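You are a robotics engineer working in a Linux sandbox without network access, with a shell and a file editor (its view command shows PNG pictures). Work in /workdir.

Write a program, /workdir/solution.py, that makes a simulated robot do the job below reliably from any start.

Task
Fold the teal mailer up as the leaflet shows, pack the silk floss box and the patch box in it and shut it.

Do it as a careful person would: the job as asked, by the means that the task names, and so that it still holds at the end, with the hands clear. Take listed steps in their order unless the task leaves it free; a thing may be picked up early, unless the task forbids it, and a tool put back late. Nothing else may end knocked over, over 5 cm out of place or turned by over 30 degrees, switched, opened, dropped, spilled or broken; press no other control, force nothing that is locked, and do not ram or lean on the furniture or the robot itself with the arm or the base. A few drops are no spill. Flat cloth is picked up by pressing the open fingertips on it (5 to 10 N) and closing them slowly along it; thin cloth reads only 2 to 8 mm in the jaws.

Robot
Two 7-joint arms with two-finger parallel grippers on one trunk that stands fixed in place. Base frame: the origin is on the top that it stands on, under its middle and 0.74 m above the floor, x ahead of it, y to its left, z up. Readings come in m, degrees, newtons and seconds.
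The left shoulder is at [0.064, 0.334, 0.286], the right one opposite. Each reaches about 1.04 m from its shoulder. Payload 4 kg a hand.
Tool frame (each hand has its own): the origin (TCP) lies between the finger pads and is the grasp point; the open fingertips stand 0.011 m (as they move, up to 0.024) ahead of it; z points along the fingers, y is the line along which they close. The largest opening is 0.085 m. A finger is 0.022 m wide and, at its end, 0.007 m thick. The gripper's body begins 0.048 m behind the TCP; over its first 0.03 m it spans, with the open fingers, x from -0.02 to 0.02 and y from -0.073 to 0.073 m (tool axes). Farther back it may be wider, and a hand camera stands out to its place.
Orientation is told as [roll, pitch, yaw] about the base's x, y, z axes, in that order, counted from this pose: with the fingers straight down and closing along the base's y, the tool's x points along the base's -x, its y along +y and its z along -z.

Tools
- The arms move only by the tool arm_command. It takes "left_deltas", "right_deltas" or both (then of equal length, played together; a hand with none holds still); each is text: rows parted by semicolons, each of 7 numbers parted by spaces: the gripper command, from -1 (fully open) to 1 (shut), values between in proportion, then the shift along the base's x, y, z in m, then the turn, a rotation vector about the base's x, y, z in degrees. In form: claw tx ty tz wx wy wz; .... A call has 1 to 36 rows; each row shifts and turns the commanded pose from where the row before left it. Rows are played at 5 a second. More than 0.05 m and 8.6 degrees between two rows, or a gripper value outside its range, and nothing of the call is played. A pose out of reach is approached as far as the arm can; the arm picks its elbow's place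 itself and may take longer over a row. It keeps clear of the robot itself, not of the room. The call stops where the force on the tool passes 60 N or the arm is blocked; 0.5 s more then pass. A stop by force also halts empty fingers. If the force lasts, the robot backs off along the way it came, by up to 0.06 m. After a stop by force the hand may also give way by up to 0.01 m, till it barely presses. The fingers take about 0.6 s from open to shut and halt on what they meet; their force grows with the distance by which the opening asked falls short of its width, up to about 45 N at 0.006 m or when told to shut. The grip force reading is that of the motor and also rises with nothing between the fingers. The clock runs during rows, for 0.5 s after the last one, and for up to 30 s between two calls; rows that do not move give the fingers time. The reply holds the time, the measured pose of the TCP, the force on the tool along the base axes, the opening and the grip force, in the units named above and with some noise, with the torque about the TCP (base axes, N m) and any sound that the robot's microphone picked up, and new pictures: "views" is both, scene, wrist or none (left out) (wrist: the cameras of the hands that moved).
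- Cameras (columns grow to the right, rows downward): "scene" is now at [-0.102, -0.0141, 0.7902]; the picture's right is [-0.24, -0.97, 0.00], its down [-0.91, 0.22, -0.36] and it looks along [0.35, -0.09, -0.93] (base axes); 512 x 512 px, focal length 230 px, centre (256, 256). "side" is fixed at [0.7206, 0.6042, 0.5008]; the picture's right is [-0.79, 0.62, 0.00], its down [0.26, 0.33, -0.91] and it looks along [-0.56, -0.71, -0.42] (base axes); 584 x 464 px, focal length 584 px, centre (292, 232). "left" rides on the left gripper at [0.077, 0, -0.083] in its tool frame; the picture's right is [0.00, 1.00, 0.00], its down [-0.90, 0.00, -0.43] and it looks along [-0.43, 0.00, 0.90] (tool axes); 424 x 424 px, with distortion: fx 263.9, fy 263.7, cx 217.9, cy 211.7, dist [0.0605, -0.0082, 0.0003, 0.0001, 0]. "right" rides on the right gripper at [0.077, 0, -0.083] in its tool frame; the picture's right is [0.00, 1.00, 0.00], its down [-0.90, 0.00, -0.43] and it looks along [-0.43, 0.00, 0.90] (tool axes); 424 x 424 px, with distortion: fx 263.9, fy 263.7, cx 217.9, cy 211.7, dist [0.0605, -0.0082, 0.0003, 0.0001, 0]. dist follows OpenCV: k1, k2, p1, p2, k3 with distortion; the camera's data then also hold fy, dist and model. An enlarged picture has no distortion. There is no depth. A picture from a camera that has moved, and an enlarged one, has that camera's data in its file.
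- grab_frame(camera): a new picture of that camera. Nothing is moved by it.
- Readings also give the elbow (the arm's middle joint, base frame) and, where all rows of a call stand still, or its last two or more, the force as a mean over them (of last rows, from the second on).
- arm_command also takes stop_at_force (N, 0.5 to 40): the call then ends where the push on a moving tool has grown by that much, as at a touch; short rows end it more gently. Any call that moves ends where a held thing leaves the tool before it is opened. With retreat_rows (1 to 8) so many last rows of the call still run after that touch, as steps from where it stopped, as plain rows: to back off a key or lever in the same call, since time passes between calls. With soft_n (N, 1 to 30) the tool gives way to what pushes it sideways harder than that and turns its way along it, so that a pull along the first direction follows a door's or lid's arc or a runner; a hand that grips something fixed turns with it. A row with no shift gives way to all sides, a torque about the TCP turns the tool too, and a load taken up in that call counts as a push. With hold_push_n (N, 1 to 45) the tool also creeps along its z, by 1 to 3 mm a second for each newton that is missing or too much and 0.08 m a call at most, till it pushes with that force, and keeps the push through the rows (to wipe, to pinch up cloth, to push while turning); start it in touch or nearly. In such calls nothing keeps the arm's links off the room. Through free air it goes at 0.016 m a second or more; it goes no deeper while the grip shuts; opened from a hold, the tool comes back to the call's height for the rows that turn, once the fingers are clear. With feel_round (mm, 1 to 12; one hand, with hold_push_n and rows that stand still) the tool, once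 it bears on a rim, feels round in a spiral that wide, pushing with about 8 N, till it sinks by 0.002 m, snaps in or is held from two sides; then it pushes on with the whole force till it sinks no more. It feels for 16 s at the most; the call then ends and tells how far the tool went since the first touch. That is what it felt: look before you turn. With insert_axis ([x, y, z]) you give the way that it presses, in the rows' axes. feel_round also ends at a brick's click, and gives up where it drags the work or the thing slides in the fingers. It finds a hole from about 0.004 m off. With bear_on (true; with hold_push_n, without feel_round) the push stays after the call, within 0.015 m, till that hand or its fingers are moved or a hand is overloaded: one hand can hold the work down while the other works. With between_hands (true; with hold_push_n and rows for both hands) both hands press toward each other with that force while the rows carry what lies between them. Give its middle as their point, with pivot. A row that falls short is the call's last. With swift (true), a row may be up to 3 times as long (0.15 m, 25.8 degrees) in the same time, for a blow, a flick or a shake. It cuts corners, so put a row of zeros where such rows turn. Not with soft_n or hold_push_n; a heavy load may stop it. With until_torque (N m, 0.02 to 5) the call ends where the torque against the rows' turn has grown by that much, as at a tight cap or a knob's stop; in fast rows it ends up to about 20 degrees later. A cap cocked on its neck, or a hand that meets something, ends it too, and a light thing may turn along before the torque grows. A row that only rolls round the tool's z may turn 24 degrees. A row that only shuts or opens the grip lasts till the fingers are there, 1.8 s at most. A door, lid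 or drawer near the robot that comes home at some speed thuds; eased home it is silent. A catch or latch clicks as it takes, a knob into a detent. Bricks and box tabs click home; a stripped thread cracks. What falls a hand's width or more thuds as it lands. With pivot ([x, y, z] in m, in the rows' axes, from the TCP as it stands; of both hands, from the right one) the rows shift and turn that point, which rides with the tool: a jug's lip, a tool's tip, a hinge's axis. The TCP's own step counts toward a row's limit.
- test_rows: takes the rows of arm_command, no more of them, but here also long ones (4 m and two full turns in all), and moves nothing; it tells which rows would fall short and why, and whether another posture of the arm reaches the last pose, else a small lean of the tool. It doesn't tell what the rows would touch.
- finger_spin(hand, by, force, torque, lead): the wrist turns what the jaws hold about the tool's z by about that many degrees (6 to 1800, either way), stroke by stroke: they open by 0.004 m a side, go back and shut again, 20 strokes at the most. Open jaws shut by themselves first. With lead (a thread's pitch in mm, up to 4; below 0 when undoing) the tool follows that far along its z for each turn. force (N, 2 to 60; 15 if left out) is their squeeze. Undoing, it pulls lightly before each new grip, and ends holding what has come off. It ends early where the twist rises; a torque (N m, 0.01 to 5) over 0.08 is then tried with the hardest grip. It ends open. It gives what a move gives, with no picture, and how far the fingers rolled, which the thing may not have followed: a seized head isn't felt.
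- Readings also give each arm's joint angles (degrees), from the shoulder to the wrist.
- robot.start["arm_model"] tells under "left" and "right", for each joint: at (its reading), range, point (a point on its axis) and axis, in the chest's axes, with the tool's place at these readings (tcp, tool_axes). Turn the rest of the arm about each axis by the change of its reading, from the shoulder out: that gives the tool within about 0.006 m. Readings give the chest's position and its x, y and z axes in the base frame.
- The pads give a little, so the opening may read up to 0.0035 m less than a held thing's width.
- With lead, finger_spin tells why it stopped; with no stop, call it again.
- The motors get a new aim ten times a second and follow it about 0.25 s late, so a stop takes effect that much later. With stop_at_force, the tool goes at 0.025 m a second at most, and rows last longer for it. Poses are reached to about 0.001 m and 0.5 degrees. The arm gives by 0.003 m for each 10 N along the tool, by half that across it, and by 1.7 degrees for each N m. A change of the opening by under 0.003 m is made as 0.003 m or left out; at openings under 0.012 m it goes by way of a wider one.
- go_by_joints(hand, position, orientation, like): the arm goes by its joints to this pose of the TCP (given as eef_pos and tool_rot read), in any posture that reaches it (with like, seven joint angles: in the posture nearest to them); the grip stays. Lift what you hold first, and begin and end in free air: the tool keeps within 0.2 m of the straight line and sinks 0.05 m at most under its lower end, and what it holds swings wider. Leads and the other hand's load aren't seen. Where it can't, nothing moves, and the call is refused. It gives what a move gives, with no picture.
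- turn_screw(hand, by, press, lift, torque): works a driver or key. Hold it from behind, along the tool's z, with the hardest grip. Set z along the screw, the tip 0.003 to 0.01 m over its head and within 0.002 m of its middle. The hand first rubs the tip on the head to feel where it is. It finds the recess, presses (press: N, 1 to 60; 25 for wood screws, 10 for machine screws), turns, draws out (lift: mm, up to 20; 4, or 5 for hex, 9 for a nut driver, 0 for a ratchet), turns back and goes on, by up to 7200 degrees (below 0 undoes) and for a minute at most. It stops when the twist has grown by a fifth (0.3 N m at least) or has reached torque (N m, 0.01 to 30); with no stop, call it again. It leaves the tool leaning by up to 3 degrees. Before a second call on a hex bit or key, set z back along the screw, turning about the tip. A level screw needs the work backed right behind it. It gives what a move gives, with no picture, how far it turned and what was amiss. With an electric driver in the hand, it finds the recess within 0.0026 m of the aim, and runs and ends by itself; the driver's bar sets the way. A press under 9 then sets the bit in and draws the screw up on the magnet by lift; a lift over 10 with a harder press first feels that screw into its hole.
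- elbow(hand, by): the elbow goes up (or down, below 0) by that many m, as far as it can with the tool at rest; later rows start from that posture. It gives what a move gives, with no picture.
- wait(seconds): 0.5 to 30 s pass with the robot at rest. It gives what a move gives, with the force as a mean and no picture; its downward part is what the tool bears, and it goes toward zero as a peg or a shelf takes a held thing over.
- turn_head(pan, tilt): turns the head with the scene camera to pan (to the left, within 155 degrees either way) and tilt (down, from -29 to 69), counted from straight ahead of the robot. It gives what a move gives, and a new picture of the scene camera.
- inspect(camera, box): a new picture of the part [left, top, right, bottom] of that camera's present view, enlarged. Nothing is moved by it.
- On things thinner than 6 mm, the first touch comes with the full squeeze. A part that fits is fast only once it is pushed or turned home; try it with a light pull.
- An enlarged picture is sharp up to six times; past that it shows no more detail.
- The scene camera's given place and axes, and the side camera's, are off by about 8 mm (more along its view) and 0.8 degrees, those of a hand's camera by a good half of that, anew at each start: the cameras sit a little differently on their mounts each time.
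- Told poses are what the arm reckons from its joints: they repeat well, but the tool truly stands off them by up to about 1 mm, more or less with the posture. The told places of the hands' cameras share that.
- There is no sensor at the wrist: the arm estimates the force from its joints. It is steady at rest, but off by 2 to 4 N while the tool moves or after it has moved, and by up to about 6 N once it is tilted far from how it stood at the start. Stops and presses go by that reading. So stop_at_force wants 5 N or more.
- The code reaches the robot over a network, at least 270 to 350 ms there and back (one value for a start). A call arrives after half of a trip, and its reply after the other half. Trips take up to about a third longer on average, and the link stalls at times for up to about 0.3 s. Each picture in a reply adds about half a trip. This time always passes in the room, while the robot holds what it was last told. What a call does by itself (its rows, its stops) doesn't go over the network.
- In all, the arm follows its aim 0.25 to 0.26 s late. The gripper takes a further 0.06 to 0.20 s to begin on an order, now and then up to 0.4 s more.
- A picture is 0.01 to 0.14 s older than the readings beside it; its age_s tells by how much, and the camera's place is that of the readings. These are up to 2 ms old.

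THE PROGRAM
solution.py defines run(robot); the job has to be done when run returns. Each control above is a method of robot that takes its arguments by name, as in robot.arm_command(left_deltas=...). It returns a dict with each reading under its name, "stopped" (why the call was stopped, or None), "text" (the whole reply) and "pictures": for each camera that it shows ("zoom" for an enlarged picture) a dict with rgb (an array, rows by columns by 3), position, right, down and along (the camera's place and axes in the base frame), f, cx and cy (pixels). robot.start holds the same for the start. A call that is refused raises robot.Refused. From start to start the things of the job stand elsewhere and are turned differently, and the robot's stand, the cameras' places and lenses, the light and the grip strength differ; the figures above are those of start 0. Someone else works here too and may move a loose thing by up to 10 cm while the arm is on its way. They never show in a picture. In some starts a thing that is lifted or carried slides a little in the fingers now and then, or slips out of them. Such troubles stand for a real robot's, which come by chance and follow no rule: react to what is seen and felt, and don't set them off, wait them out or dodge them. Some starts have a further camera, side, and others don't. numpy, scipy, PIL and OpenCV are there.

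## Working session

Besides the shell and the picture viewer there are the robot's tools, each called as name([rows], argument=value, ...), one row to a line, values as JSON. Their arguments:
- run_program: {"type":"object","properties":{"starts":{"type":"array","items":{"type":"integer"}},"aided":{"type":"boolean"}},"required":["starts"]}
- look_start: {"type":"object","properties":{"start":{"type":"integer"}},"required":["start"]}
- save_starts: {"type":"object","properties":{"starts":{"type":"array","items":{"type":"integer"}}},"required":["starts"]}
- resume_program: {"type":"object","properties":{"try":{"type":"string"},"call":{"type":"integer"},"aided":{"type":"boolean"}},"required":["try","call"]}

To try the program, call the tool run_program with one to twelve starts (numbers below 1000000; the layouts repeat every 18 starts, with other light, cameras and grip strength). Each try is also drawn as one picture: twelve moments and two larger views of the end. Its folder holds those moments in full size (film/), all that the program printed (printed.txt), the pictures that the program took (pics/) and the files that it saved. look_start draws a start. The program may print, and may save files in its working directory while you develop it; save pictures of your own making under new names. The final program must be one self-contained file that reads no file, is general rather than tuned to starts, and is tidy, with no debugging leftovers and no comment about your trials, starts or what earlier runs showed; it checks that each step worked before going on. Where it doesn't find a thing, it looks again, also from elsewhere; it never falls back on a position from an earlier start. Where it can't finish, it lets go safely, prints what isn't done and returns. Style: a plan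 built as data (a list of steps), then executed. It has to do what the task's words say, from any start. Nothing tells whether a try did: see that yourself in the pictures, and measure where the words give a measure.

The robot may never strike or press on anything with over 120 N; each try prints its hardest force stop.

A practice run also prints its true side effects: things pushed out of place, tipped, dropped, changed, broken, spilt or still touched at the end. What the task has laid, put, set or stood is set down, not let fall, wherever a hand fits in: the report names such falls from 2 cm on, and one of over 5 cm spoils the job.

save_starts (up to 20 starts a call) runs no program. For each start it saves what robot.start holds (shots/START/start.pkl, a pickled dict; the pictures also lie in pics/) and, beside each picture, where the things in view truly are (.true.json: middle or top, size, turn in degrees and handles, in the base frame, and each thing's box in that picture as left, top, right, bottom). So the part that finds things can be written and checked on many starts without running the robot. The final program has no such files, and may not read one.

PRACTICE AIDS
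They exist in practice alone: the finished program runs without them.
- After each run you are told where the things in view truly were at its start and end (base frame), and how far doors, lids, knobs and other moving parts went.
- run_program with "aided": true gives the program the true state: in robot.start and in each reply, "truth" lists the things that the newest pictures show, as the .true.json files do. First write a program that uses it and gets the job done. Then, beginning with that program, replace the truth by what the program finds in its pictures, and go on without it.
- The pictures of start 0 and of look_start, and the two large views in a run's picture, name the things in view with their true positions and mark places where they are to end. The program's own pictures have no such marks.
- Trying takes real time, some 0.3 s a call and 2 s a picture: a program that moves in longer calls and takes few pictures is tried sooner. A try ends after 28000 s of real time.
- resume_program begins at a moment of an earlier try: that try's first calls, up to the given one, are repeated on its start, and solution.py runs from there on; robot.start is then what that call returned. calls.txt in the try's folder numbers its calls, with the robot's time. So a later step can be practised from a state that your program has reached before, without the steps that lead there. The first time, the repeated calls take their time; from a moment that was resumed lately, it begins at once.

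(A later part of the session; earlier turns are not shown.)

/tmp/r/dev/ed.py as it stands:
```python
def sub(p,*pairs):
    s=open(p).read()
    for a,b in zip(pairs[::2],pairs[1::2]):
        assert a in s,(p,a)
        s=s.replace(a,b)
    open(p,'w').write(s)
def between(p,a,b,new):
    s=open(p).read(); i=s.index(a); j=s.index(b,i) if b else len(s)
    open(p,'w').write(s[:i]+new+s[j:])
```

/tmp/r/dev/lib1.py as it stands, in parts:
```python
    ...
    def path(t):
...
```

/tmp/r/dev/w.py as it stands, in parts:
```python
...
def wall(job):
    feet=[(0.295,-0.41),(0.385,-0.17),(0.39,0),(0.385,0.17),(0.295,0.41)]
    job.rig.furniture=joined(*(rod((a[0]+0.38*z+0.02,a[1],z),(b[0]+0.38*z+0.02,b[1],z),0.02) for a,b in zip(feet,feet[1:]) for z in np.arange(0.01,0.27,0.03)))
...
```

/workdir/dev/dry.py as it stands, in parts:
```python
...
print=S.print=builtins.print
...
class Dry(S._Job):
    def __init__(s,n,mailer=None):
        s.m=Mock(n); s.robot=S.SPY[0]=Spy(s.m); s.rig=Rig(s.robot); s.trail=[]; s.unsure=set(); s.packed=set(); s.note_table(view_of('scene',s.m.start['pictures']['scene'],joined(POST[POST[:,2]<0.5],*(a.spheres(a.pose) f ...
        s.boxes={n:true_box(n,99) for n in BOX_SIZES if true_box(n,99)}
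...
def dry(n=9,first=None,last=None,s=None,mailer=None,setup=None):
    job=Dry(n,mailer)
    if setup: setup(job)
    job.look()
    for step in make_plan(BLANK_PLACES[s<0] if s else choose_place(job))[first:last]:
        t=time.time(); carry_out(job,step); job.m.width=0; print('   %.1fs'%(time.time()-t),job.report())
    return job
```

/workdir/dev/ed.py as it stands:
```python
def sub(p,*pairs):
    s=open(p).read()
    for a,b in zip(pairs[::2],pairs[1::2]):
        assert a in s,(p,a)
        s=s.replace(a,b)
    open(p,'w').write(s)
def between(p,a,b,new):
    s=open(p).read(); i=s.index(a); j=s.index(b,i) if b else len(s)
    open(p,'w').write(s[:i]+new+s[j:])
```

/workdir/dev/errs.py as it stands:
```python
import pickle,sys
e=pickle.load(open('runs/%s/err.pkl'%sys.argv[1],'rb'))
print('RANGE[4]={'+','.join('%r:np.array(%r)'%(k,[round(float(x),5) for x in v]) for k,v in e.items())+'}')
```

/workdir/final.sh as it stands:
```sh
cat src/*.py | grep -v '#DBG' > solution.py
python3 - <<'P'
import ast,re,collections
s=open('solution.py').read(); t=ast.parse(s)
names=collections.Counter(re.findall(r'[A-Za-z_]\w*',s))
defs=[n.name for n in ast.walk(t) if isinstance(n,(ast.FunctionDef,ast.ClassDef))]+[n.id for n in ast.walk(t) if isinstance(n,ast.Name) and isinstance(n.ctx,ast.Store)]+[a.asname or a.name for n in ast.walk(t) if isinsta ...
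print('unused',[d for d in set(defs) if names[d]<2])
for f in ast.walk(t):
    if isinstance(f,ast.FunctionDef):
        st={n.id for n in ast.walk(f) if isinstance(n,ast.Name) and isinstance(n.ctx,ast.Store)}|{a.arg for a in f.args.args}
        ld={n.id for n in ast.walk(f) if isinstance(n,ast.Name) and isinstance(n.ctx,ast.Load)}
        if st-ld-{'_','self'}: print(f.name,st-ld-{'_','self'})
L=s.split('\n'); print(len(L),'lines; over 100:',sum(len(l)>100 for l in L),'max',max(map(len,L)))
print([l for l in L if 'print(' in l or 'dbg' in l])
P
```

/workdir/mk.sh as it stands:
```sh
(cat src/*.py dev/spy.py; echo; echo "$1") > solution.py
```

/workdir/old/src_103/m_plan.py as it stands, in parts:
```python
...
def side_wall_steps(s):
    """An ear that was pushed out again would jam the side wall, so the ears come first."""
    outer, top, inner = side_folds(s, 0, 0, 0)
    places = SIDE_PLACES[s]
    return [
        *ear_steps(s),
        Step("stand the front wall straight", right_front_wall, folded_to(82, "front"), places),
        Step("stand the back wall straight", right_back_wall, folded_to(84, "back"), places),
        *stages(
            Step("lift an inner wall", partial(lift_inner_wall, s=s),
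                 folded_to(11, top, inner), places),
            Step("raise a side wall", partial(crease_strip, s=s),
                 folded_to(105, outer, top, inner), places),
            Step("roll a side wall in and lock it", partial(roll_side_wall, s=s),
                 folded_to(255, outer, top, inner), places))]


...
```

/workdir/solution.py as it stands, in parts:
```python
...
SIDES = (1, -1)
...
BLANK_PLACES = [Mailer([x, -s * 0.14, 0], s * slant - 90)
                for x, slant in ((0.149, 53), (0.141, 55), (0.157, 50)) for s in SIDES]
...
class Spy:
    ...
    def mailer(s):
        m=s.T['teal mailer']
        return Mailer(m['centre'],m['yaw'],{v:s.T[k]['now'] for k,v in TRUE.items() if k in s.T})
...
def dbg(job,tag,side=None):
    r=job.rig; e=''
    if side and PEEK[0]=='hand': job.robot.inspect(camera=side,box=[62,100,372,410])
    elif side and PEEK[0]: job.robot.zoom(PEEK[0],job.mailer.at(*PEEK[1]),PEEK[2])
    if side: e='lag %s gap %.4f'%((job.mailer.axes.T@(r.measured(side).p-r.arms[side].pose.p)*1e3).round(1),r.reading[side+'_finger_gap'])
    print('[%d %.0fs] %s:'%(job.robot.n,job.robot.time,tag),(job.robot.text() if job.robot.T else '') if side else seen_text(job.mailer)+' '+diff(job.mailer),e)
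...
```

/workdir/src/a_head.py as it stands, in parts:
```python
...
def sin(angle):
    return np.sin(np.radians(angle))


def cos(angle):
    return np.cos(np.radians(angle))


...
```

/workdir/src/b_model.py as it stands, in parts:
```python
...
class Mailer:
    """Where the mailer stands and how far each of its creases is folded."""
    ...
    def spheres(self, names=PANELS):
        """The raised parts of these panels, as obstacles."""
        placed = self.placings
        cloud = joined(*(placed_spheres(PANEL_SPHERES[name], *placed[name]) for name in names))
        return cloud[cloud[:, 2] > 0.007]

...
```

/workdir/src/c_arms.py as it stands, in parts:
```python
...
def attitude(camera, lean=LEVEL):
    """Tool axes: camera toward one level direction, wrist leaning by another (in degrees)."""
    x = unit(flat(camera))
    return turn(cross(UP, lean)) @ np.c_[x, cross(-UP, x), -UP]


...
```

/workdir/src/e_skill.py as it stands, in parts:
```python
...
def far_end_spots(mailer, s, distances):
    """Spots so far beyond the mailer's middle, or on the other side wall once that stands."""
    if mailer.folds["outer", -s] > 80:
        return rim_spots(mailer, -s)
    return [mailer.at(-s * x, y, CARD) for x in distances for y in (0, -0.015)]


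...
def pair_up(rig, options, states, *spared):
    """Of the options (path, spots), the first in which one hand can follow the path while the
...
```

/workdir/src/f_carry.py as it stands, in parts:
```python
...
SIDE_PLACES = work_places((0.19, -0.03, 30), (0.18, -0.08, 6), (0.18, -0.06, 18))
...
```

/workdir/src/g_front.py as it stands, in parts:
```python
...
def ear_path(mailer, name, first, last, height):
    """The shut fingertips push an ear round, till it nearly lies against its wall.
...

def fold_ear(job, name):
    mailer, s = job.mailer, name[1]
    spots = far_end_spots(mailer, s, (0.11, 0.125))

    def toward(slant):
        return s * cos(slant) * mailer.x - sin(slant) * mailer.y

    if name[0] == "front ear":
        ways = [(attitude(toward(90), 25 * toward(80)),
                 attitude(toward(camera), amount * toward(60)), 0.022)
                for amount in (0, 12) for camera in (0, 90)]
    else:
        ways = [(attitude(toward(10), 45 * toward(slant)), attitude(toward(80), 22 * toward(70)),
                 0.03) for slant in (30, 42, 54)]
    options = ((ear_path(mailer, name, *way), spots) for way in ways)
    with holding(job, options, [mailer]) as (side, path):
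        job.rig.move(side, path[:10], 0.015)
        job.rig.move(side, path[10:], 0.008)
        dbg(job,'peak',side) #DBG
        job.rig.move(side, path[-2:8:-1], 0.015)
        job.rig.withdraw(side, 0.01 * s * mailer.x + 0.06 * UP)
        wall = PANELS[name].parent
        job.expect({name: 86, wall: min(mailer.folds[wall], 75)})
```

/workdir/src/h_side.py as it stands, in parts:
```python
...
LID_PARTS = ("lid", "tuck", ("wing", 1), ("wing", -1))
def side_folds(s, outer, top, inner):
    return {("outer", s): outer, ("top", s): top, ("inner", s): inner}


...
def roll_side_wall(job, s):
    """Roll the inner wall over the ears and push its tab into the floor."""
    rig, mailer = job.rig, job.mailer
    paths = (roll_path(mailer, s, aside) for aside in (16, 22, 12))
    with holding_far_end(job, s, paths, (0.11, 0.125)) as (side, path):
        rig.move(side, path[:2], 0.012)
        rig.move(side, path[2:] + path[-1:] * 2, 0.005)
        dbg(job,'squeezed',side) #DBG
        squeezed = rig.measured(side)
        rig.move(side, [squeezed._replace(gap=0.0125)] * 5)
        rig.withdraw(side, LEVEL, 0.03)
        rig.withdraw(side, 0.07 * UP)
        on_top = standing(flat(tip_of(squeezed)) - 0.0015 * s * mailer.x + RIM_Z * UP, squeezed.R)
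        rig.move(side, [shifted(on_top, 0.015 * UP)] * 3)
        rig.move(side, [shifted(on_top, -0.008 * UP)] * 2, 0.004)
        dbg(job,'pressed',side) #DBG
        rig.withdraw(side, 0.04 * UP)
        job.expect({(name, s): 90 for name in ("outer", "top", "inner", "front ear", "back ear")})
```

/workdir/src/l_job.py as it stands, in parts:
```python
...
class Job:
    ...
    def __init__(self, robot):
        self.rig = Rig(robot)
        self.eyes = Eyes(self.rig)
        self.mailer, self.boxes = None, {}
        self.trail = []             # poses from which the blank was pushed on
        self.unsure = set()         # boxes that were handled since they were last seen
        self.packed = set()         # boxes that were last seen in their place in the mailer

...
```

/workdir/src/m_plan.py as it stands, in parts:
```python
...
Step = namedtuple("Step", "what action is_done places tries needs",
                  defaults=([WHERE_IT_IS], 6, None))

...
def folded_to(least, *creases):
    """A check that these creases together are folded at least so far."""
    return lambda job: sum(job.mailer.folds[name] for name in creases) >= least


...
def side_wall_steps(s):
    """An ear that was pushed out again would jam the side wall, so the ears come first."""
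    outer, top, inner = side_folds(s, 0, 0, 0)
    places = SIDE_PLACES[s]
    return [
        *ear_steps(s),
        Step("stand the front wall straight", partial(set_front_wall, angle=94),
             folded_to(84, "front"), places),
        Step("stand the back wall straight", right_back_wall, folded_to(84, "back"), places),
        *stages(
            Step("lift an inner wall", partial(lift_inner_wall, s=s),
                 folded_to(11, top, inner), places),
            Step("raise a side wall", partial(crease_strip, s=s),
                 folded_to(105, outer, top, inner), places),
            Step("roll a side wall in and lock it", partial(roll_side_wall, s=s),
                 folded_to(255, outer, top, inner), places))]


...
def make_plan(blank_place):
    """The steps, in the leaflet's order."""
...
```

resume_program(try="103_start117", call=169, aided=true)

```text
start 117: the program ran to its end; ended at 668 s after 87 calls; force stops 0; side effects: none; picture: runs/108_start117/film.png
truly, at the start (base frame, m): teal mailer middle [0.107, 0.148, 0.002], turned -175.0 degrees; silk floss box middle [0.166, -0.272, 0.008], turned -117.0 degrees; teal mailer inside top [0.107, 0.144, 0.003], turned -175.0 degrees; patch box middle [0.184, 0.39, 0.008], turned -107.0 degrees; teal mailer left lid wing middle [0.211, 0.006, 0.002], turned to 0.0 degrees (shut 90.0, open 0.0); teal mailer left inner wall middle [0.281, 0.162, 0.002], turned to -0.0 degrees (shut 90.0, open 0.0); teal mailer left back ear middle [0.213, 0.082, 0.002], turned to 0.0 degrees (shut 90.0, open 0.0); teal mailer left wall top middle [0.25, 0.159, 0.002], turned to -0.0 degrees (shut 90.0, open 0.0); teal mailer left outer wall middle [0.219, 0.157, 0.002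], turned to -0.0 degrees (shut 90.0, open 0.0); teal mailer lid middle [0.119, -0.002, 0.002], turned to -0.0 degrees (shut 90.0, open 0.0); teal mailer back wall middle [0.113, 0.072, 0.002], turned to -0.0 degrees (shut 90.0, open 0.0); teal mailer tuck flap middle [0.125, -0.072, 0.002], turned to -0.0 degrees (shut 90.0, open 0.0); teal mailer left front ear middle [0.201, 0.23, 0.002], turned to -0.0 degrees (shut 90.0, open 0.0)
truly, at the end (base frame, m): teal mailer middle [0.188, -0.031, 0.002], turned 60.0 degrees; silk floss box middle [0.18, 0.559, 0.008], turned -116.0 degrees; teal mailer inside top [0.184, -0.029, 0.003], turned 60.0 degrees; patch box middle [0.184, 0.39, 0.008], turned -107.0 degrees; teal mailer right lid wing middle [0.174, 0.084, 0.102], turned to 0.6 degrees (shut 90.0, open 0.0); teal mailer tuck flap middle [0.125, 0.005, 0.171], turned to 27.8 degrees (shut 90.0, open 0.0); teal mailer left lid wing middle [0.082, -0.077, 0.102], turned to 1.0 degrees (shut 90.0, open 0.0); teal mailer left front ear middle [0.178, -0.12, 0.033], turned to 84.5 degrees (shut 90.0, open 0.0); teal mailer lid middle [0.127, 0.004, 0.102], turned to 1.0 degrees (shut 90.0, open 0.0); teal mailer front wall middle [0.236, -0.059, 0.029], turned to 74.4 degrees (shut 90.0, open 0.0); teal mailer right back ear middle [0.199, 0.056, 0.032], turned to 85.0 degrees (shut 90.0, open 0.0); teal mailer right inner wall middle [0.275, 0.12, 0.003], turned to -0.0 degrees (shut 90.0, open 0.0); teal mailer right front ear middle [0.258, 0.021, 0.033], turned to 88.3 degrees (shut 90.0, open 0.0); teal mailer right wall top middle [0.26, 0.094, 0.002], turned to 1.0 degrees (shut 90.0, open 0.0); teal mailer left back ear middle [0.118, -0.085, 0.032],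 turned to 85.5 degrees (shut 90.0, open 0.0); teal mailer right outer wall middle [0.244, 0.066, 0.002], turned to 0.3 degrees (shut 90.0, open 0.0)
truly, parts that move: teal mailer left lid wing turns from 90 (shut) to 0 (open) degrees: 0 at the start, 0 to 1.1 on the way, 1 at the end; teal mailer left inner wall turns from 90 (shut) to 0 (open) degrees: -0 at the start, -0 to -0 on the way, -0 at the end; teal mailer left back ear turns from 90 (shut) to 0 (open) degrees: 0 at the start, -13.2 to 165.4 on the way, 85.5 at the end; teal mailer left wall top turns from 90 (shut) to 0 (open) degrees: -0 at the start, -0 to 1 on the way, 0.9 at the end; teal mailer left outer wall turns from 90 (shut) to 0 (open) degrees: -0 at the start, -0.1 to 1.9 on the way, -0 at the end; teal mailer lid turns from 90 (shut) to 0 (open) degrees: -0 at the start, -0 to 1.2 on the way, 1 at the end; teal mailer back wall turns from 90 (shut) to 0 (open) degrees: -0 at the start, -0 to 92.8 on the way, 77.1 at the end; teal mailer tuck flap turns from 90 (shut) to 0 (open) degrees: -0 at the start, -0 to 28.1 on the way, 27.8 at the end
```

```bash
cd /workdir && grep -v 'ELBOW\|^draw\|   box' runs/108_start117/log.txt | cut -c1-200 | head -40
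```

```text
   fits silk floss box []
== fold a back ear in 12
hold left [ 0.1286 -0.0048  0.006 ] [-0.27  0.14 -0.95] [ 0.8  0.5 -0.2] work [-0.1209  0.1128  0.0689] [-0.62  0.34 -0.71]
[20 521s] peak: front=90 back=77 tuck=28? fe+=-24 be+=-13 fe-=-24 be-=165 | [0.188, 0.028, 0.002] 121  lag [-0.1  0.8 -0.1] gap 0.0000
[28 532s] done: front=91 back=77 tuck=29 fe+=-25 be+=-14 fe-=-25 be-=87 | [0.187 0.028] 121 err [-0.6  0. ] 0.1  
== fold a front ear in 28
hold left [0.1281 0.01   0.0082] [-0.44  0.   -0.9 ] [ 0.8  0.5 -0.4] work [-0.1286 -0.0782  0.0611] [-0.39 -0.15 -0.91]
[36 555s] peak: front=80 back=76 tuck=28? fe+=-24 be+=-13 fe-=162 be-=86 | [0.188, 0.028, 0.002] 121  lag [-0.1  1.4 -0.8] gap 0.0000
[44 567s] done: front=80 back=78 tuck=29 fe+=-24 be+=-14 fe-=87 be-=87 | [0.187 0.028] 121 err [-0.7  0.1] -0.0  
== fold a back ear in 44
hold right [-0.1354 -0.0114  0.0072] [-0.44  0.   -0.9 ] [-0.4 -0.9  0.2] work [0.1202 0.1115 0.0713] [-0.61 -0.35 -0.71]
[63 615s] peak: front=79 back=78 tuck=28? fe+=-24 be+=164 fe-=85 be-=86 | [0.188, -0.031, 0.002] 60  lag [ 0.1 -0.3 -0.1] gap 0.0000
[71 628s] done: front=80 back=78 tuck=29 fe+=-25 be+=87 fe-=86 be-=86 | [ 0.187 -0.03 ] 60 err [-1.   0.9] 0.1  
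== fold a front ear in 71
hold right [-0.1354  0.0036  0.0072] [-0.44  0.   -0.9 ] [-0.4 -0.9  0.2] work [ 0.1297 -0.0802  0.0555] [-0.4   0.14 -0.91]
[79 654s] peak: front=75 back=77 tuck=28? fe+=169 be+=85 fe-=84 be-=86 | [0.188, -0.031, 0.002] 60  lag [0.2 0.2 0. ] gap 0.0000
[87 667s] done: front=74 back=78 tuck=29 fe+=88 be+=87 i+=4 fe-=87 be-=86 | [ 0.187 -0.03 ] 60 err [-1.1  0.9] 0.1  
the mailer is folded, packed and shut
```

```bash
cd /workdir && cp old/src_103/{f_carry,m_plan}.py src/ && python3 - <<'P'
import sys; sys.path.insert(0,'dev')
from ed import *
sub('src/m_plan.py','folded_to(82, "front")','folded_to(84, "front")','''                 folded_to(255, outer, top, inner), places))]''','''                 partial(is_locked, s=s), places))]''')
sub('src/h_side.py','''        dbg(job,'pressed',side) #DBG
''','''        job.clicks[s].append("click" in rig.reading["text"])
        dbg(job,'pressed',side) #DBG
''','''"front ear", "back ear")})
''','''"front ear", "back ear")})


def is_locked(job, s):
    """A wall can look rolled in before its tab is home; it takes a click, or three presses."""
    rolled = sum(job.mailer.folds[name] for name in side_folds(s, 0, 0, 0)) >= 255
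    return rolled and (any(job.clicks[s]) or len(job.clicks[s]) >= 3)
''')
sub('src/l_job.py','''        self.unsure = set()         #''','''        self.clicks = {s: [] for s in SIDES}        # whether a side wall clicked, press by press
        self.unsure = set()         #''')
sub('src/g_front.py','''def fold_ear(job, name):
''','''def fold_ear(job, name):
    """A front ear is pushed low down, or its wall would lean in and jam it on the side wall."""
''')
sub('dev/dry.py','s.trail=[];','s.trail=[]; s.clicks={1:[1],-1:[1]};')
P
grep -n "def mock\|'text'\|text=" dev/mock.py | head -5; sed -n '/^== /p' runs/106_start138/log.txt | sed -n '14,24p'
sh mk.sh "RANGE[:4]=[18,19,-1,{**BOXED,('outer',-1):0,('top',-1):0,('inner',-1):0}]; $(python3 dev/errs.py 106_start138)"
python3 - <<'P'
import sys; sys.path.insert(0,'.')
import solution as S, builtins
builtins.print([(i,s.what[:14],getattr(s.action,'keywords','')) for i,s in enumerate(S.make_plan(S.BLANK_PLACES[1]))][8:27])
P
```

```text
9:        s.Refused=Mock.Refused; s.start['truth']=list(T.values()); s.r=dict(s.start); s.r['text']=''; s.r['truth']=[]; s.hook=None
== fold a back ear in 227
== fold a front ear in 254
== stand the front wall straight 270
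== stand the back wall straight 281
== lift an inner wall 292
== raise a side wall 306
== roll a side wall in and lock it 323
== roll a side wall in and lock it 343
== stand the front wall straight 363
== lift an inner wall 385
== raise a side wall 410
[(8, 'fold a back ea', {'name': ('back ear', -1)}), (9, 'fold a front e', {'name': ('front ear', -1)}), (10, 'fold a back ea', {'name': ('back ear', 1)}), (11, 'fold a front e', {'name': ('front ear', 1)}), (12, 'fold a back ea', {'name': ('back ear', 1)}), (13, 'fold a front e', {'name': ('front ear', 1)}), (14, 'stand the fron', ''), (15, 'stand the back', ''), (16, 'lift an inner ', {'s': 1}), (17, 'raise a side w', {'s': 1}), (18, 'roll a side wa', {'s': 1}), (19, 'fold a back ea', {'name': ('back ear', -1)}), (20, 'fold a front e', {'name': ('front ear', -1)}), (21, 'stand the fron', ''), (22, 'stand the back', ''), (23, 'lift an inner ', {'s': -1}), (24, 'raise a side w', {'s': -1}), (25, 'roll a side wa', {'s': -1}), (26, 'fold a wing of', {'s': -1})]
```

```bash
cd /workdir && sh mk.sh "RANGE[:4]=[18,23,-1,{**BOXED,('outer',-1):0,('top',-1):0,('inner',-1):0}]; $(python3 dev/errs.py 106_start138)"
```

```text
(no output)
```

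resume_program(try="106_start138", call=363, aided=true)

```text
start 138: the program ran to its end; ended at 1251 s after 221 calls; force stops 0; side effects: none; picture: runs/109_start138/film.png
truly, at the start (base frame, m): teal mailer middle [0.161, -0.068, 0.002], turned -121.0 degrees; silk floss box middle [0.189, 0.223, 0.008], turned -108.0 degrees; teal mailer inside top [0.164, -0.07, 0.003], turned -121.0 degrees; patch box middle [0.171, -0.306, 0.008], turned -159.0 degrees; mailer leaflet middle [0.521, -0.097, 0.133], turned -93.0 degrees; ribbon reel middle [0.59, -0.271, 0.531], turned -96.0 degrees; teal mailer left lid wing middle [0.337, -0.065, 0.002], turned to 0.0 degrees (shut 90.0, open 0.0); teal mailer left back ear middle [0.276, -0.02, 0.002], turned to 0.0 degrees (shut 90.0, open 0.0); teal mailer left inner wall middle [0.25, 0.082, 0.002], turned to -0.0 degrees (shut 90.0, open 0.0); teal mailer left wall top middle [0.234, 0.056, 0.002], turned to -0.0 degrees (shut 90.0, open 0.0); ribbon reel middle [0.59, -0.079, 0.531], turned -90.0 degrees; ribbon reel middle [0.59, 0.098, 0.531], turned -85.0 degrees; teal mailer left outer wall middle [0.218, 0.028, 0.002], turned to -0.0 degrees (shut 90.0, open 0.0); teal mailer lid middle [0.29, -0.145, 0.002], turned to -0.0 degrees (shut 90.0, open 0.0); teal mailer back wall middle [0.226, -0.107, 0.002], turned to -0.0 degrees (shut 90.0, open 0.0); teal mailer tuck flap middle [0.351, -0.181, 0.002], turned to -0.0 degrees (shut 90.0, open 0.0)
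truly, at the end (base frame, m): teal mailer middle [0.201, 0.036, 0.002], turned 120.0 degrees; silk floss box middle [0.18, -0.561, 0.008], turned -105.0 degrees; teal mailer inside top [0.197, 0.034, 0.003], turned 120.0 degrees; patch box middle [0.181, 0.48, 0.008], turned -157.0 degrees; teal mailer tuck flap middle [0.158, 0.011, 0.173], turned to 24.9 degrees (shut 90.0, open 0.0); teal mailer left lid wing middle [0.199, -0.072, 0.104], turned to 0.8 degrees (shut 90.0, open 0.0); teal mailer right lid wing middle [0.107, 0.089, 0.104], turned to 0.9 degrees (shut 90.0, open 0.0); teal mailer right inner wall middle [0.155, 0.115, 0.06], turned to 65.1 degrees (shut 90.0, open 0.0); teal mailer right wall top middle [0.142, 0.138, 0.05], turned to 47.4 degrees (shut 90.0, open 0.0); teal mailer lid middle [0.153, 0.008, 0.104], turned to 1.0 degrees (shut 90.0, open 0.0); teal mailer right front ear middle [0.187, 0.121, 0.031], turned to 88.5 degrees (shut 90.0, open 0.0); teal mailer front wall middle [0.245, 0.061, 0.029], turned to 82.5 degrees (shut 90.0, open 0.0); teal mailer right outer wall middle [0.15, 0.123, 0.024], turned to 51.4 degrees (shut 90.0, open 0.0); teal mailer left back ear middle [0.216, -0.051, 0.03], turned to 82.3 degrees (shut 90.0, open 0.0); teal mailer left inner wall middle [0.287, -0.116, 0.002], turned to 0.4 degrees (shut 90.0, open 0.0); teal mailer right back ear middle [0.134, 0.092, 0.03], turned to 84.1 degrees (shut 90.0, open 0.0)
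truly, parts that move: teal mailer left lid wing turns from 90 (shut) to 0 (open) degrees: 0 at the start, 0 to 1.1 on the way, 0.8 at the end; teal mailer left back ear turns from 90 (shut) to 0 (open) degrees: 0 at the start, -22.7 to 161.3 on the way, 82.3 at the end; teal mailer left inner wall turns from 90 (shut) to 0 (open) degrees: -0 at the start, -0 to 0.9 on the way, 0.4 at the end; teal mailer left wall top turns from 90 (shut) to 0 (open) degrees: -0 at the start, -0.8 to 0.9 on the way, 0.8 at the end; teal mailer left outer wall turns from 90 (shut) to 0 (open) degrees: -0 at the start, -1.5 to 3.1 on the way, 0.1 at the end; teal mailer lid turns from 90 (shut) to 0 (open) degrees: -0 at the start, -0 to 8.8 on the way, 1 at the end; teal mailer back wall turns from 90 (shut) to 0 (open) degrees: -0 at the start, -0.1 to 145.9 on the way, 85.3 at the end; teal mailer tuck flap turns from 90 (shut) to 0 (open) degrees: -0 at the start, -0 to 54.5 on the way, 24.9 at the end
```

```bash
cd /workdir && grep -v 'ELBOW\|^draw\|   box\|^hold' runs/109_start138/log.txt | cut -c1-200 | head -40
```

```text
   fits silk floss box []
   fits patch box []
   fits patch box [(array([0.177, 0.493, 0.008]), np.float64(1.0), np.float64(0.83))]
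== roll a side wall in and lock it 15
[23 880s] squeezed: front=82 back=84? tuck=25? fe+=89 be+=89 o+=90 t+=69 i+=111 fe-=86 be-=82 | [0.185, -0.034, 0.002] 59 1 lag [ 0.1 -0.  -0.6] gap 0.0092
[28 888s] pressed: front=82? back=84? tuck=25? fe+=89 be+=89 o+=90 t+=71 i+=106 fe-=85 be-=82 | [0.185, -0.034, 0.002] 59  lag [-0.5  0.1  8.7] gap 0.0000
   UNTWIST left [ 48.  -2.  52. 116. -29.  85. -30.] [ -4.  -0.   0. 115. -31.  85. -29.] [ 18.  -1.  23. 116. -30.  86. -28.] [-0.0001  0.0006 -0.0008] [-0.5  0.   0. ]
[36 902s] done: front=81 back=85 tuck=24 fe+=90 be+=90 o+=90 t+=91 i+=92 fe-=87 be-=85 | [ 0.184 -0.034] 59 err [-0.9  0.2] 0.2 t++21 i+-14 
== roll a side wall in and lock it 36
[55 946s] squeezed: front=82 back=87? tuck=25? fe+=89 be+=89 o+=90 t+=70 i+=111 fe-=85 be-=82 | [0.198, -0.034, 0.002] 60 1 lag [-0.7 -0.3  0.1] gap 0.0092
[60 955s] pressed: front=82? back=87? tuck=25? fe+=89 be+=89 o+=90 t+=71 i+=106 fe-=85 be-=82 | [0.198, -0.034, 0.002] 60  lag [-1.   0.1  8.8] gap 0.0000
[67 966s] done: front=81 back=88 tuck=25 fe+=90 be+=90 o+=91 t+=92 i+=91 fe-=88 be-=86 | [ 0.197 -0.033] 60 err [-1.2  0.5] 0.1 t++22 i+-15 
== roll a side wall in and lock it 67
[75 989s] squeezed: front=81 back=86? tuck=25? fe+=90 be+=90 o+=90 t+=69 i+=111 fe-=85 be-=82 | [0.198, -0.034, 0.002] 60  lag [ 0.   0.1 -0.3] gap 0.0092
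[80 998s] pressed: front=81? back=86? tuck=25? fe+=89 be+=89 o+=90 t+=71 i+=106 fe-=85 be-=82 | [0.198, -0.034, 0.002] 60  lag [-1.   0.1  8.8] gap 0.0000
   UNTWIST left [ 50.  -2.  54. 116. -29.  85. -30.] [ -4.  -0.   0. 115. -30.  86. -29.] [ 26.  -1.  30. 115. -30.  86. -29.] [-0.0002 -0.      0.0008] [ 0.1 -0.  -0.1]
[88 1012s] done: front=81 back=86 tuck=25 fe+=92 be+=90 o+=91 t+=91 i+=90 fe-=87 be-=85 | [ 0.197 -0.033] 60 err [-0.8  0.6] 0.0 t++21 i+-16 
== stand the front wall straight 88
[110 1057s] done: front=83 back=85 tuck=23 fe+=87 be+=90 o+=55 t+=37 i+=76 fe-=87 be-=84 | [0.202 0.037] 119 err [0.6 0.8] -0.7 be++6 t+-10 i++10 
== stand the front wall straight 110
[132 1096s] done: front=83 back=85 tuck=23 fe+=84 be+=89 o+=54 t+=40 i+=73 fe-=86 be-=84 | [0.202 0.037] 120 err [-0.2  0.2] -0.4 t+-8 i++7 
== stand the front wall straight 132
[154 1134s] done: front=83 back=85 tuck=23 fe+=84 be+=86 o+=54 t+=40 i+=73 fe-=87 be-=84 | [0.202 0.036] 120 err [ 0.4 -0. ] -0.2 t+-7 i++7 
== stand the front wall straight 154
[176 1172s] done: front=83 back=85 tuck=24 fe+=83 be+=84 o+=54 t+=43 i+=69 fe-=87 be-=84 | [0.202 0.036] 120 err [-0.1  1. ] -0.0  
== stand the front wall straight 176
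[198 1210s] done: front=83 back=84 lid=4 tuck=23 fe+=83 be+=80 o+=53 t+=46 i+=67 fe-=87 be-=84 | [0.201 0.036] 119 err [0.6 0.5] -0.5  
== stand the front wall straight 198
   RAISED left [0.1392 0.1963 0.677 ] [0.1961, 0.228, 0.6711]
[221 1250s] done: front=83 back=85 tuck=23 fe+=85 be+=81 o+=53 t+=46 i+=67 fe-=85 be-=84 | [0.201 0.036] 120 err [-0.3 -0.2] -0.5  
stopped: it did not work in 6 tries; not done: stand the front wall straight, stand the back wall straight
```

```bash
cd /workdir && cat > dev/t21.py <<'P'
import glob,re,collections
for f in sorted(glob.glob('runs/*/log.txt')):
    if int(f[5:8])<85 or f[5:8]=='104': continue
    L=open(f).read().replace('?','').split('\n'); on=False; last=''
    g=lambda k,l:int((re.search(' '+re.escape(k)+r'=(-?\d+)',l) or [0,0])[1])
    for l in L:
        if l.startswith('=='): on='lift the front' in l
        if on and l.startswith('hold'): hold=re.findall(r'\[([^]]*)\]',l)
        if on and 'peak:' in l and '|' in l:
            h=[float(x) for x in hold[0].split()]; z=float(hold[1].split()[2])
            r=(f[5:-8].replace('start',''),g('front',l),round(h[0]*1e3),round(h[1]*1e3),round(z,2),re.search(r'lag (\[.*\])',l)[1])
            if r[1]<58: print(*r, re.search(r'err \[.*\] \S+',last)[0] if 'err' in last else '')
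            else: print('%d(%d,%.1f)'%(r[1],abs(r[2]),-r[4]),end=' ')
        if 'done:' in l: last=l
P
python3 dev/t21.py; sed -n '/def press/,/^    def keep_pressing/p;/def keep_pressing/,/^$/p' src/c_arms.py; grep -c . runs/106_start139/calls.txt; sed -n 144,149p runs/106_start139/calls.txt | cut -c1-100
```

```text
085_19 55 -96 -9 -0.82 [ 0.8 -6.1  3.1] err [-1.3 -1.6] -0.4
59(96,0.9) 085_7 53 96 3 -0.9 [-0.  -6.4  3.2] err [0.9 0.3] -0.2
087_15 54 -96 3 -0.9 [-0.4 -6.7  3. ] err [-0.1 -1.9] -0.3
087_2 56 -96 3 -0.9 [ 0.2 -5.9  3.9] err [-0.9 -0.6] -0.5
087_21 55 -96 3 -0.9 [ 0.2 -6.5  3.8] err [-0.6 -2.5] -0.0
087_8 54 -96 -9 -0.82 [ 1.2 -5.5  2.1] err [1.3 0.5] 0.4
088_22 53 -96 -9 -0.82 [ 0.7 -5.8  3.4] err [-1.1 -1.8] 0.0
088_24 53 -96 3 -0.9 [ 0.6 -6.7  2.4] err [0.1 0.1] -0.0
088_27 54 -96 -9 -0.82 [ 1.6 -5.6  3.6] err [-0.6  0.9] -0.4
088_29 54 97 25 -0.82 [-0.2 -6.5  2.9] err [-0.9  0.9] -0.1
088_31 53 -96 3 -0.9 [-0.2 -7.   2.6] err [-0.  -0.6] -0.4
088_32 54 -96 3 -0.9 [ 0.8 -7.1  3.2] err [-0.5 -1.7] -0.1
58(96,0.9) 088_35 55 96 3 -0.9 [ 0.4 -6.3  3.3] err [-1.7 -0.5] 0.5
096_36 54 -96 3 -0.9 [ 0.3 -6.7  3.2] err [ 0.2 -1.4] 0.2
58(96,0.9) 096_43 54 96 3 -0.9 [-0.8 -7.   3.1] err [-0.9  1.8] 0.2
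096_46 55 -96 3 -0.9 [-0.3 -6.4  3.2] err [-0.4 -3.1] -0.5
103_112 53 -96 -9 -0.82 [ 0.5 -6.6  2.6] err [-0.3 -1.1] 0.3
103_113 56 97 25 -0.82 [-0.2 -3.4  0. ] err [0.8 0.4] -0.8
103_114 53 -96 -9 -0.82 [ 0.2 -6.2  3.3] err [-0.8 -0.7] 0.1
103_115 54 96 3 -0.9 [ 0.2 -6.4  3.1] err [-0.1 -0.5] -0.3
103_116 54 -96 -9 -0.82 [ 0.2 -5.8  2.6] err [ 0.4 -1.1] 0.3
103_117 54 -96 3 -0.9 [-0.4 -6.7  3.5] err [-1.1  0. ] 0.1
103_130 54 -96 -9 -0.82 [ 0.2 -7.1  3.5] err [ 2.  -2.4] 0.0
103_131 54 96 3 -0.9 [-0.3 -6.4  3.5] err [0.5 1.3] -0.4
58(96,0.9) 103_133 55 96 3 -0.9 [-0.1 -6.   3.3] err [-0.1  1.2] 0.1
103_134 0 97 25 -0.82 [ 0.3 -1.7 -0.2] err [ 1.6 -0.5] -0.2
103_134 55 97 25 -0.82 [ 0.5 -4.2 -1. ] err [ 1.3 -0.7] 0.4
103_135 54 -96 3 -0.9 [-0.  -7.7  2.9] err [-0.6 -1.6] 0.5
58(96,0.8) 106_137 53 96 3 -0.9 [-0.3 -6.4  2.9] err [ 0.  -0.2] 0.0
106_138 55 -96 4 -0.9 [ 0.4 -6.1  3.4] err [1.  0.9] -0.4
106_139 0 -96 -9 -0.82 [-0.1  0.5 -0.1] err [-0.3 -0.6] 0.4
106_139 2 -97 -10 -0.82 [-0.2  0.2 -0.4] err [0.6 1. ] 0.6
106_139 57 -96 -9 -0.82 [-0.1 -2.2 -1.2] err [0.3 0.5] 0.2
106_140 54 -96 3 -0.9 [ 1.  -6.   3.2] err [ 0.  -1.5] -0.3
106_141 53 -96 3 -0.9 [ 0.3 -5.9  2.8] err [0.9 0.1] -0.3
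106_142 57 -96 3 -0.9 [-0.6 -2.4  0.1] err [-0.  -1.7] 0.4
106_143 52 97 25 -0.82 [-0.9 -5.7  2.5] err [ 0.2 -0.1] 0.4
    def press(self, side, pose):
        """Bear down where the fingertips just touch in this pose; the arm is the spring."""
        self.move(side, [shifted(pose, 0.006 * UP)])
        self.move(side, [shifted(pose, -0.009 * UP)] * 2, 0.005)
        self.arms[side].pressing = self.arms[side].pose

    def keep_pressing(self, side):
    def keep_pressing(self, side):
        """A stop takes the load off both arms, so a hand that holds the work presses anew."""
        arm = self.arms[side]
        arm.pose = self.measured(side)._replace(gap=arm.pose.gap)
        if arm.pressing:
            self.play(side, [arm.pressing], 0.005)

573
144 365.8 s arm_command
145 367.5 s arm_command
146 369.9 s arm_command
147 375.0 s arm_command
148 376.2 s arm_command
149 378.7 s arm_command
```

```bash
cd /workdir && sed -i 's/defaults=(\[WHERE_IT_IS\], 6, None)/defaults=([WHERE_IT_IS], 8, None)/' src/m_plan.py && grep -n "defaults=" src/m_plan.py && sh mk.sh "" && (cat dev/all.sh; timeout 500 sh dev/all.sh 0 3 2>&1 | tail -8 | cut -c1-200); sh final.sh; diff old/final_102.py solution.py | grep -c '^[<>]'; cp solution.py old/final_110.py
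```

```text
6:                  defaults=([WHERE_IT_IS], 8, None))
export OMP_NUM_THREADS=1 OPENBLAS_NUM_THREADS=1
for n in "$@"; do echo $n; done | xargs -P2 -I{} sh -c 'timeout 900 python3 -u dev/w.py {} > v/dry{}.txt 2>&1'
for n in "$@"; do echo "--- $n pushes $(grep -c ^PUSH v/dry$n.txt) draws $(grep -c ^draw v/dry$n.txt) last: $(grep '^==' v/dry$n.txt | tail -1)"; grep -i 'trouble\|TIGHT\|Error\|Fail' v/dry$n.txt | cut -c1-140 | head -8; done
--- 0 pushes 4 draws 6 last: == shut the lid 303
--- 3 pushes 5 draws 7 last: == shut the lid 314
trouble with the step 'fold a front ear in': the hands cannot both reach the mailer
trouble with the step 'raise a side wall': the hands cannot both reach the mailer
unused ['run']
2379 lines; over 100: 0 max 100
['            print(f"trouble with the step \'{step.what}\': {trouble}")', '        print("the mailer is folded, packed and shut")', '        print(f"stopped: {trouble}; not done: {\', \'.join(dict.fromkeys(undone))}")']
157
```

```bash
cd /workdir && sh mk.sh "" && cat > dev/t22.py <<'P'
from dry import *
r=np.random.default_rng(0)
firsts=[(90,25,80),(90,15,80),(70,25,60),(90,25,55),(0,0,0)]
for n in map(int,sys.argv[1:]):
    job=Dry(n); rig=job.rig; out=[]
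    for s in SIDES:
      for k in range(2):
        p=SIDE_PLACES[s][0]; m=Mailer(p.middle+[0.007*(2*k-1),0,0],p.yaw,{'front':90,'back':77,'tuck':28,('back ear',s):86,('front ear',s):-24,('front ear',-s):-24,('back ear',-s):-13})
        tw=lambda a:s*cos(a)*m.x-sin(a)*m.y; spots=far_end_spots(m,s,(0.11,0.125)); row=''
        for c,a,d in firsts:
            ways=[(attitude(tw(c),a*tw(d)),attitude(tw(cam),am*tw(60)),0.022) for am in(0,12) for cam in(0,90)]
            row+='x' if pair_up(rig,((ear_path(m,('front ear',s),*w),spots) for w in ways),[m]) else '.'
        out.append(row)
    print(n,*out,flush=True)
P
export OMP_NUM_THREADS=1; (python3 dev/t22.py 0 1 2 3 4 5 6 7 8 > v/a1.txt &  python3 dev/t22.py 9 10 11 12 13 14 15 16 17 > v/a2.txt; wait); cat v/a1.txt v/a2.txt | tr '\n' '|'
```

```text
0 xxxxx xxxxx xxxxx xxxxx|1 xxxxx xxxxx xxxxx xxxxx|2 xxxxx xxxxx xxxxx xxxxx|3 xxxxx .xxxx xx..x xx..x|4 xxxxx xxxxx xxxxx xxxxx|5 .x..x ....x .x..x ....x|6 xxxxx xxxxx xxxxx xxxxx|7 xxxxx xxxxx xx.xx xx..x|8 .x..x ....x .x..x ....x|9 xxxxx xxxxx xxxxx xxxxx|10 xxxxx xxxxx xxxxx xxxxx|11 xxxxx xxxxx xxxxx xxxxx|12 xxxxx xxxxx xxxxx xx.xx|13 xxxxx xxxxx xxxxx xxxxx|14 .x..x ....x .x..x ....x|15 xxxxx xxxxx xx.xx xx..x|16 xxxxx xxxxx xxxxx xxxxx|17 xxxxx xx.xx xxxxx xx.xx|
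```

```bash
cd /workdir && sed -i 's/^firsts=.*/firsts=[(0,30,80),(0,22,80),(30,25,80),(270,25,80),(270,15,80),(90,10,80),(45,18,90)]/; s/for cam in(0,90)\]/for cam in((0,90) if c<180 else (180,270))]/' dev/t22.py; export OMP_NUM_THREADS=1; (python3 dev/t22.py 3 5 8 0 > v/a1.txt &  python3 dev/t22.py 14 15 7 17 > v/a2.txt; wait); cat v/a1.txt v/a2.txt; sed -n '/def room/,/^$/p;/def spheres/,/^$/p' src/c_arms.py; grep -n "^HAND\b\|^GRIPPER\|^BODY" -A8 src/*.py | head -30
```

```text
3 .xxxxxx .xxxxxx .x.xxx. ...xxx.
5 .x.xxx. ...xxx. .xxxxxx .x.xxxx
8 ...xxxx ...xxx. .xxxxxx .x.xxxx
0 xxxxxxx xxxxxxx xxxxxxx xxxxxxx
14 .x.xxxx .x.xxx. .x.xxxx .x.xxx.
15 xxxxxxx .xxxxxx xx.xxxx .x.xxx.
7 xxxxxxx xxxxxxx xx.xxxx .x.xxx.
17 xxxxxxx xxxxxxx xxxxxxx xxxxxxx
    def spheres(self, pose, elbow=None):
        return joined(self.base, self.links(pose, elbow), hand_spheres(pose))

    def room(self, pose, obstacles):
        """The least distance of hand and arm from the obstacles and from the arm's own base."""
        hand = joined(hand_spheres(pose), placed_spheres(self.cargo, pose.R, pose.p))
        return min(clearance(joined(hand, self.links(pose)), obstacles), clearance(hand, self.base),
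                   (hand[6:, 2] - hand[6:, 3]).min())
```

```bash
cd /workdir && cat > dev/t22.py <<'P'
from dry import *
firsts=[(90,25,0),(270,25,180),(270,18,180),(270,25,225),(270,25,360),(90,15,0),(90,10,0),(0,0,0)]
for n in map(int,sys.argv[1:]):
    job=Dry(n); rig=job.rig; out=[]
    for s in SIDES:
      for k in range(2):
        p=SIDE_PLACES[s][0]; m=Mailer(p.middle+[0.007*(2*k-1),0,0],p.yaw,{'front':90,'back':(77,90)[k],'tuck':28,('back ear',s):86,('front ear',s):-24,('front ear',-s):-24,('back ear',-s):-13})
        tw=lambda a:s*cos(a)*m.x-sin(a)*m.y; spots=far_end_spots(m,s,(0.11,0.125)); row=''
        for c,a,d in firsts:
            ways=[(attitude(tw(c),a*tw(80)),attitude(tw(d),am*tw(60)),0.022) for am in(0,12)]
            row+='x' if pair_up(rig,((ear_path(m,('front ear',s),*w),spots) for w in ways),[m],m.spheres(LID_PARTS)) else '.'
        out.append(row)
    print(n,*out,flush=True)
P
export OMP_NUM_THREADS=1; (python3 dev/t22.py 3 5 8 0 > v/a1.txt &  python3 dev/t22.py 14 15 7 17 > v/a2.txt; wait); cat v/a1.txt v/a2.txt
```

```text
3 x..xxxxx ....xxxx x..xxxxx x...xxxx
5 ...xxxxx ....x.xx ...xxxxx ....x.xx
8 ...xxxxx ....x.xx ...xxxxx ....x.xx
0 x..xxxxx x...xxxx x..xxxxx x...xxxx
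14 ...xxxxx ....x.xx ...xxxxx ....x.xx
15 x..xxxxx x...xxxx x..xxxxx x...xxxx
7 x..xxxxx x...xxxx x..xxxxx x...xxxx
17 x..xxxxx x...xxxx x..xxxxx x...xxxx
```

```bash
cd /workdir && python3 - <<'P'
import sys; sys.path.insert(0,'dev')
from ed import *
sub('src/g_front.py','''        ways = [(attitude(toward(90), 25 * toward(80)),
                 attitude(toward(camera), amount * toward(60)), 0.022)
                for amount in (0, 12) for camera in (0, 90)]
''','''        ways = [(attitude(toward(90), lean * toward(80)),
                 attitude(toward(camera), amount * toward(60)), 0.022)
                for lean in (10,) for amount in (0, 12) for camera in (0, 90)]
''')
P
sh mk.sh "RANGE[:3]=[8,10,-1]; $(python3 dev/errs.py 103_start117)"
```

```text
(no output)
```

resume_program(try="103_start117", call=169, aided=true)

```text
start 117: the program ran to its end; ended at 567 s after 44 calls; force stops 0; side effects: none; picture: runs/110_start117/film.png
truly, at the start (base frame, m): teal mailer middle [0.107, 0.148, 0.002], turned -175.0 degrees; silk floss box middle [0.166, -0.272, 0.008], turned -117.0 degrees; teal mailer inside top [0.107, 0.144, 0.003], turned -175.0 degrees; patch box middle [0.184, 0.39, 0.008], turned -107.0 degrees; teal mailer left lid wing middle [0.211, 0.006, 0.002], turned to 0.0 degrees (shut 90.0, open 0.0); teal mailer left inner wall middle [0.281, 0.162, 0.002], turned to -0.0 degrees (shut 90.0, open 0.0); teal mailer left back ear middle [0.213, 0.082, 0.002], turned to 0.0 degrees (shut 90.0, open 0.0); teal mailer left wall top middle [0.25, 0.159, 0.002], turned to -0.0 degrees (shut 90.0, open 0.0); teal mailer left outer wall middle [0.219, 0.157, 0.002], turned to -0.0 degrees (shut 90.0, open 0.0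); teal mailer lid middle [0.119, -0.002, 0.002], turned to -0.0 degrees (shut 90.0, open 0.0); teal mailer back wall middle [0.113, 0.072, 0.002], turned to -0.0 degrees (shut 90.0, open 0.0); teal mailer tuck flap middle [0.125, -0.072, 0.002], turned to -0.0 degrees (shut 90.0, open 0.0); teal mailer left front ear middle [0.201, 0.23, 0.002], turned to -0.0 degrees (shut 90.0, open 0.0)
truly, at the end (base frame, m): teal mailer middle [0.188, 0.028, 0.002], turned 121.0 degrees; silk floss box middle [0.18, 0.559, 0.008], turned -116.0 degrees; teal mailer inside top [0.185, 0.025, 0.003], turned 121.0 degrees; patch box middle [0.184, 0.39, 0.008], turned -107.0 degrees; teal mailer left lid wing middle [0.176, -0.088, 0.102], turned to 0.5 degrees (shut 90.0, open 0.0); teal mailer tuck flap middle [0.126, -0.01, 0.171], turned to 28.1 degrees (shut 90.0, open 0.0); teal mailer right front ear middle [0.19, 0.144, 0.026], turned to -24.5 degrees (shut 90.0, open 0.0); teal mailer right lid wing middle [0.081, 0.071, 0.102], turned to 0.3 degrees (shut 90.0, open 0.0); teal mailer lid middle [0.128, -0.009, 0.102], turned to 1.1 degrees (shut 90.0, open 0.0); teal mailer front wall middle [0.234, 0.055, 0.029], turned to 78.7 degrees (shut 90.0, open 0.0); teal mailer left back ear middle [0.201, -0.059, 0.032], turned to 89.4 degrees (shut 90.0, open 0.0); teal mailer left inner wall middle [0.278, -0.122, 0.002], turned to -0.0 degrees (shut 90.0, open 0.0); teal mailer left front ear middle [0.259, -0.026, 0.032], turned to 84.2 degrees (shut 90.0, open 0.0); teal mailer left wall top middle [0.262, -0.096, 0.002], turned to 0.9 degrees (shut 90.0, open 0.0); teal mailer left outer wall middle [0.246, -0.069, 0.002], turned to 0.0 degrees (shut 90.0, open 0.0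); teal mailer right outer wall middle [0.131, 0.124, 0.002], turned to -0.0 degrees (shut 90.0, open 0.0)
truly, parts that move: teal mailer left lid wing turns from 90 (shut) to 0 (open) degrees: 0 at the start, 0 to 0.5 on the way, 0.5 at the end; teal mailer left inner wall turns from 90 (shut) to 0 (open) degrees: -0 at the start, -0 to -0 on the way, -0 at the end; teal mailer left back ear turns from 90 (shut) to 0 (open) degrees: 0 at the start, -13.2 to 164.4 on the way, 89.4 at the end; teal mailer left wall top turns from 90 (shut) to 0 (open) degrees: -0 at the start, -0 to 1 on the way, 0.9 at the end; teal mailer left outer wall turns from 90 (shut) to 0 (open) degrees: -0 at the start, -0 to -0 on the way, 0 at the end; teal mailer lid turns from 90 (shut) to 0 (open) degrees: -0 at the start, -0 to 1.2 on the way, 1.1 at the end; teal mailer back wall turns from 90 (shut) to 0 (open) degrees: -0 at the start, -0 to 87.1 on the way, 76.8 at the end; teal mailer tuck flap turns from 90 (shut) to 0 (open) degrees: -0 at the start, -0 to 28.1 on the way, 28.1 at the end
```

```bash
cd /workdir && grep -v 'ELBOW\|^draw\|   box' runs/110_start117/log.txt | cut -c1-200 | tail -8
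```

```text
hold left [ 0.1286 -0.0048  0.006 ] [-0.27  0.14 -0.95] [ 0.8  0.5 -0.2] work [-0.1209  0.1129  0.0688] [-0.62  0.34 -0.71]
[20 520s] peak: front=90 back=77 tuck=28? fe+=-24 be+=-13 fe-=-24 be-=164 | [0.188, 0.028, 0.002] 121  lag [-0.3 -0.4 -0.1] gap 0.0000
[28 531s] done: front=90 back=77 tuck=29 fe+=-25 be+=-14 fe-=-25 be-=89 t-=5 | [0.187 0.028] 121 err [-0.5  0.1] 0.1  
== fold a front ear in 28
hold left [0.1281 0.01   0.0082] [-0.44  0.   -0.9 ] [ 0.8  0.5 -0.4] work [-0.1303 -0.0796  0.0599] [-0.16 -0.06 -0.98]
[36 554s] peak: front=79 back=77 tuck=28? fe+=-24 be+=-13 fe-=163 be-=89 | [0.188, 0.028, 0.002] 121  lag [ 0.4  0.3 -0.2] gap 0.0000
[44 565s] done: front=79 back=78 tuck=29 fe+=-24 be+=-15 fe-=87 be-=91 t-=7 | [0.187 0.028] 121 err [-0.7 -0. ] -0.0 t-+6 
the mailer is folded, packed and shut
```

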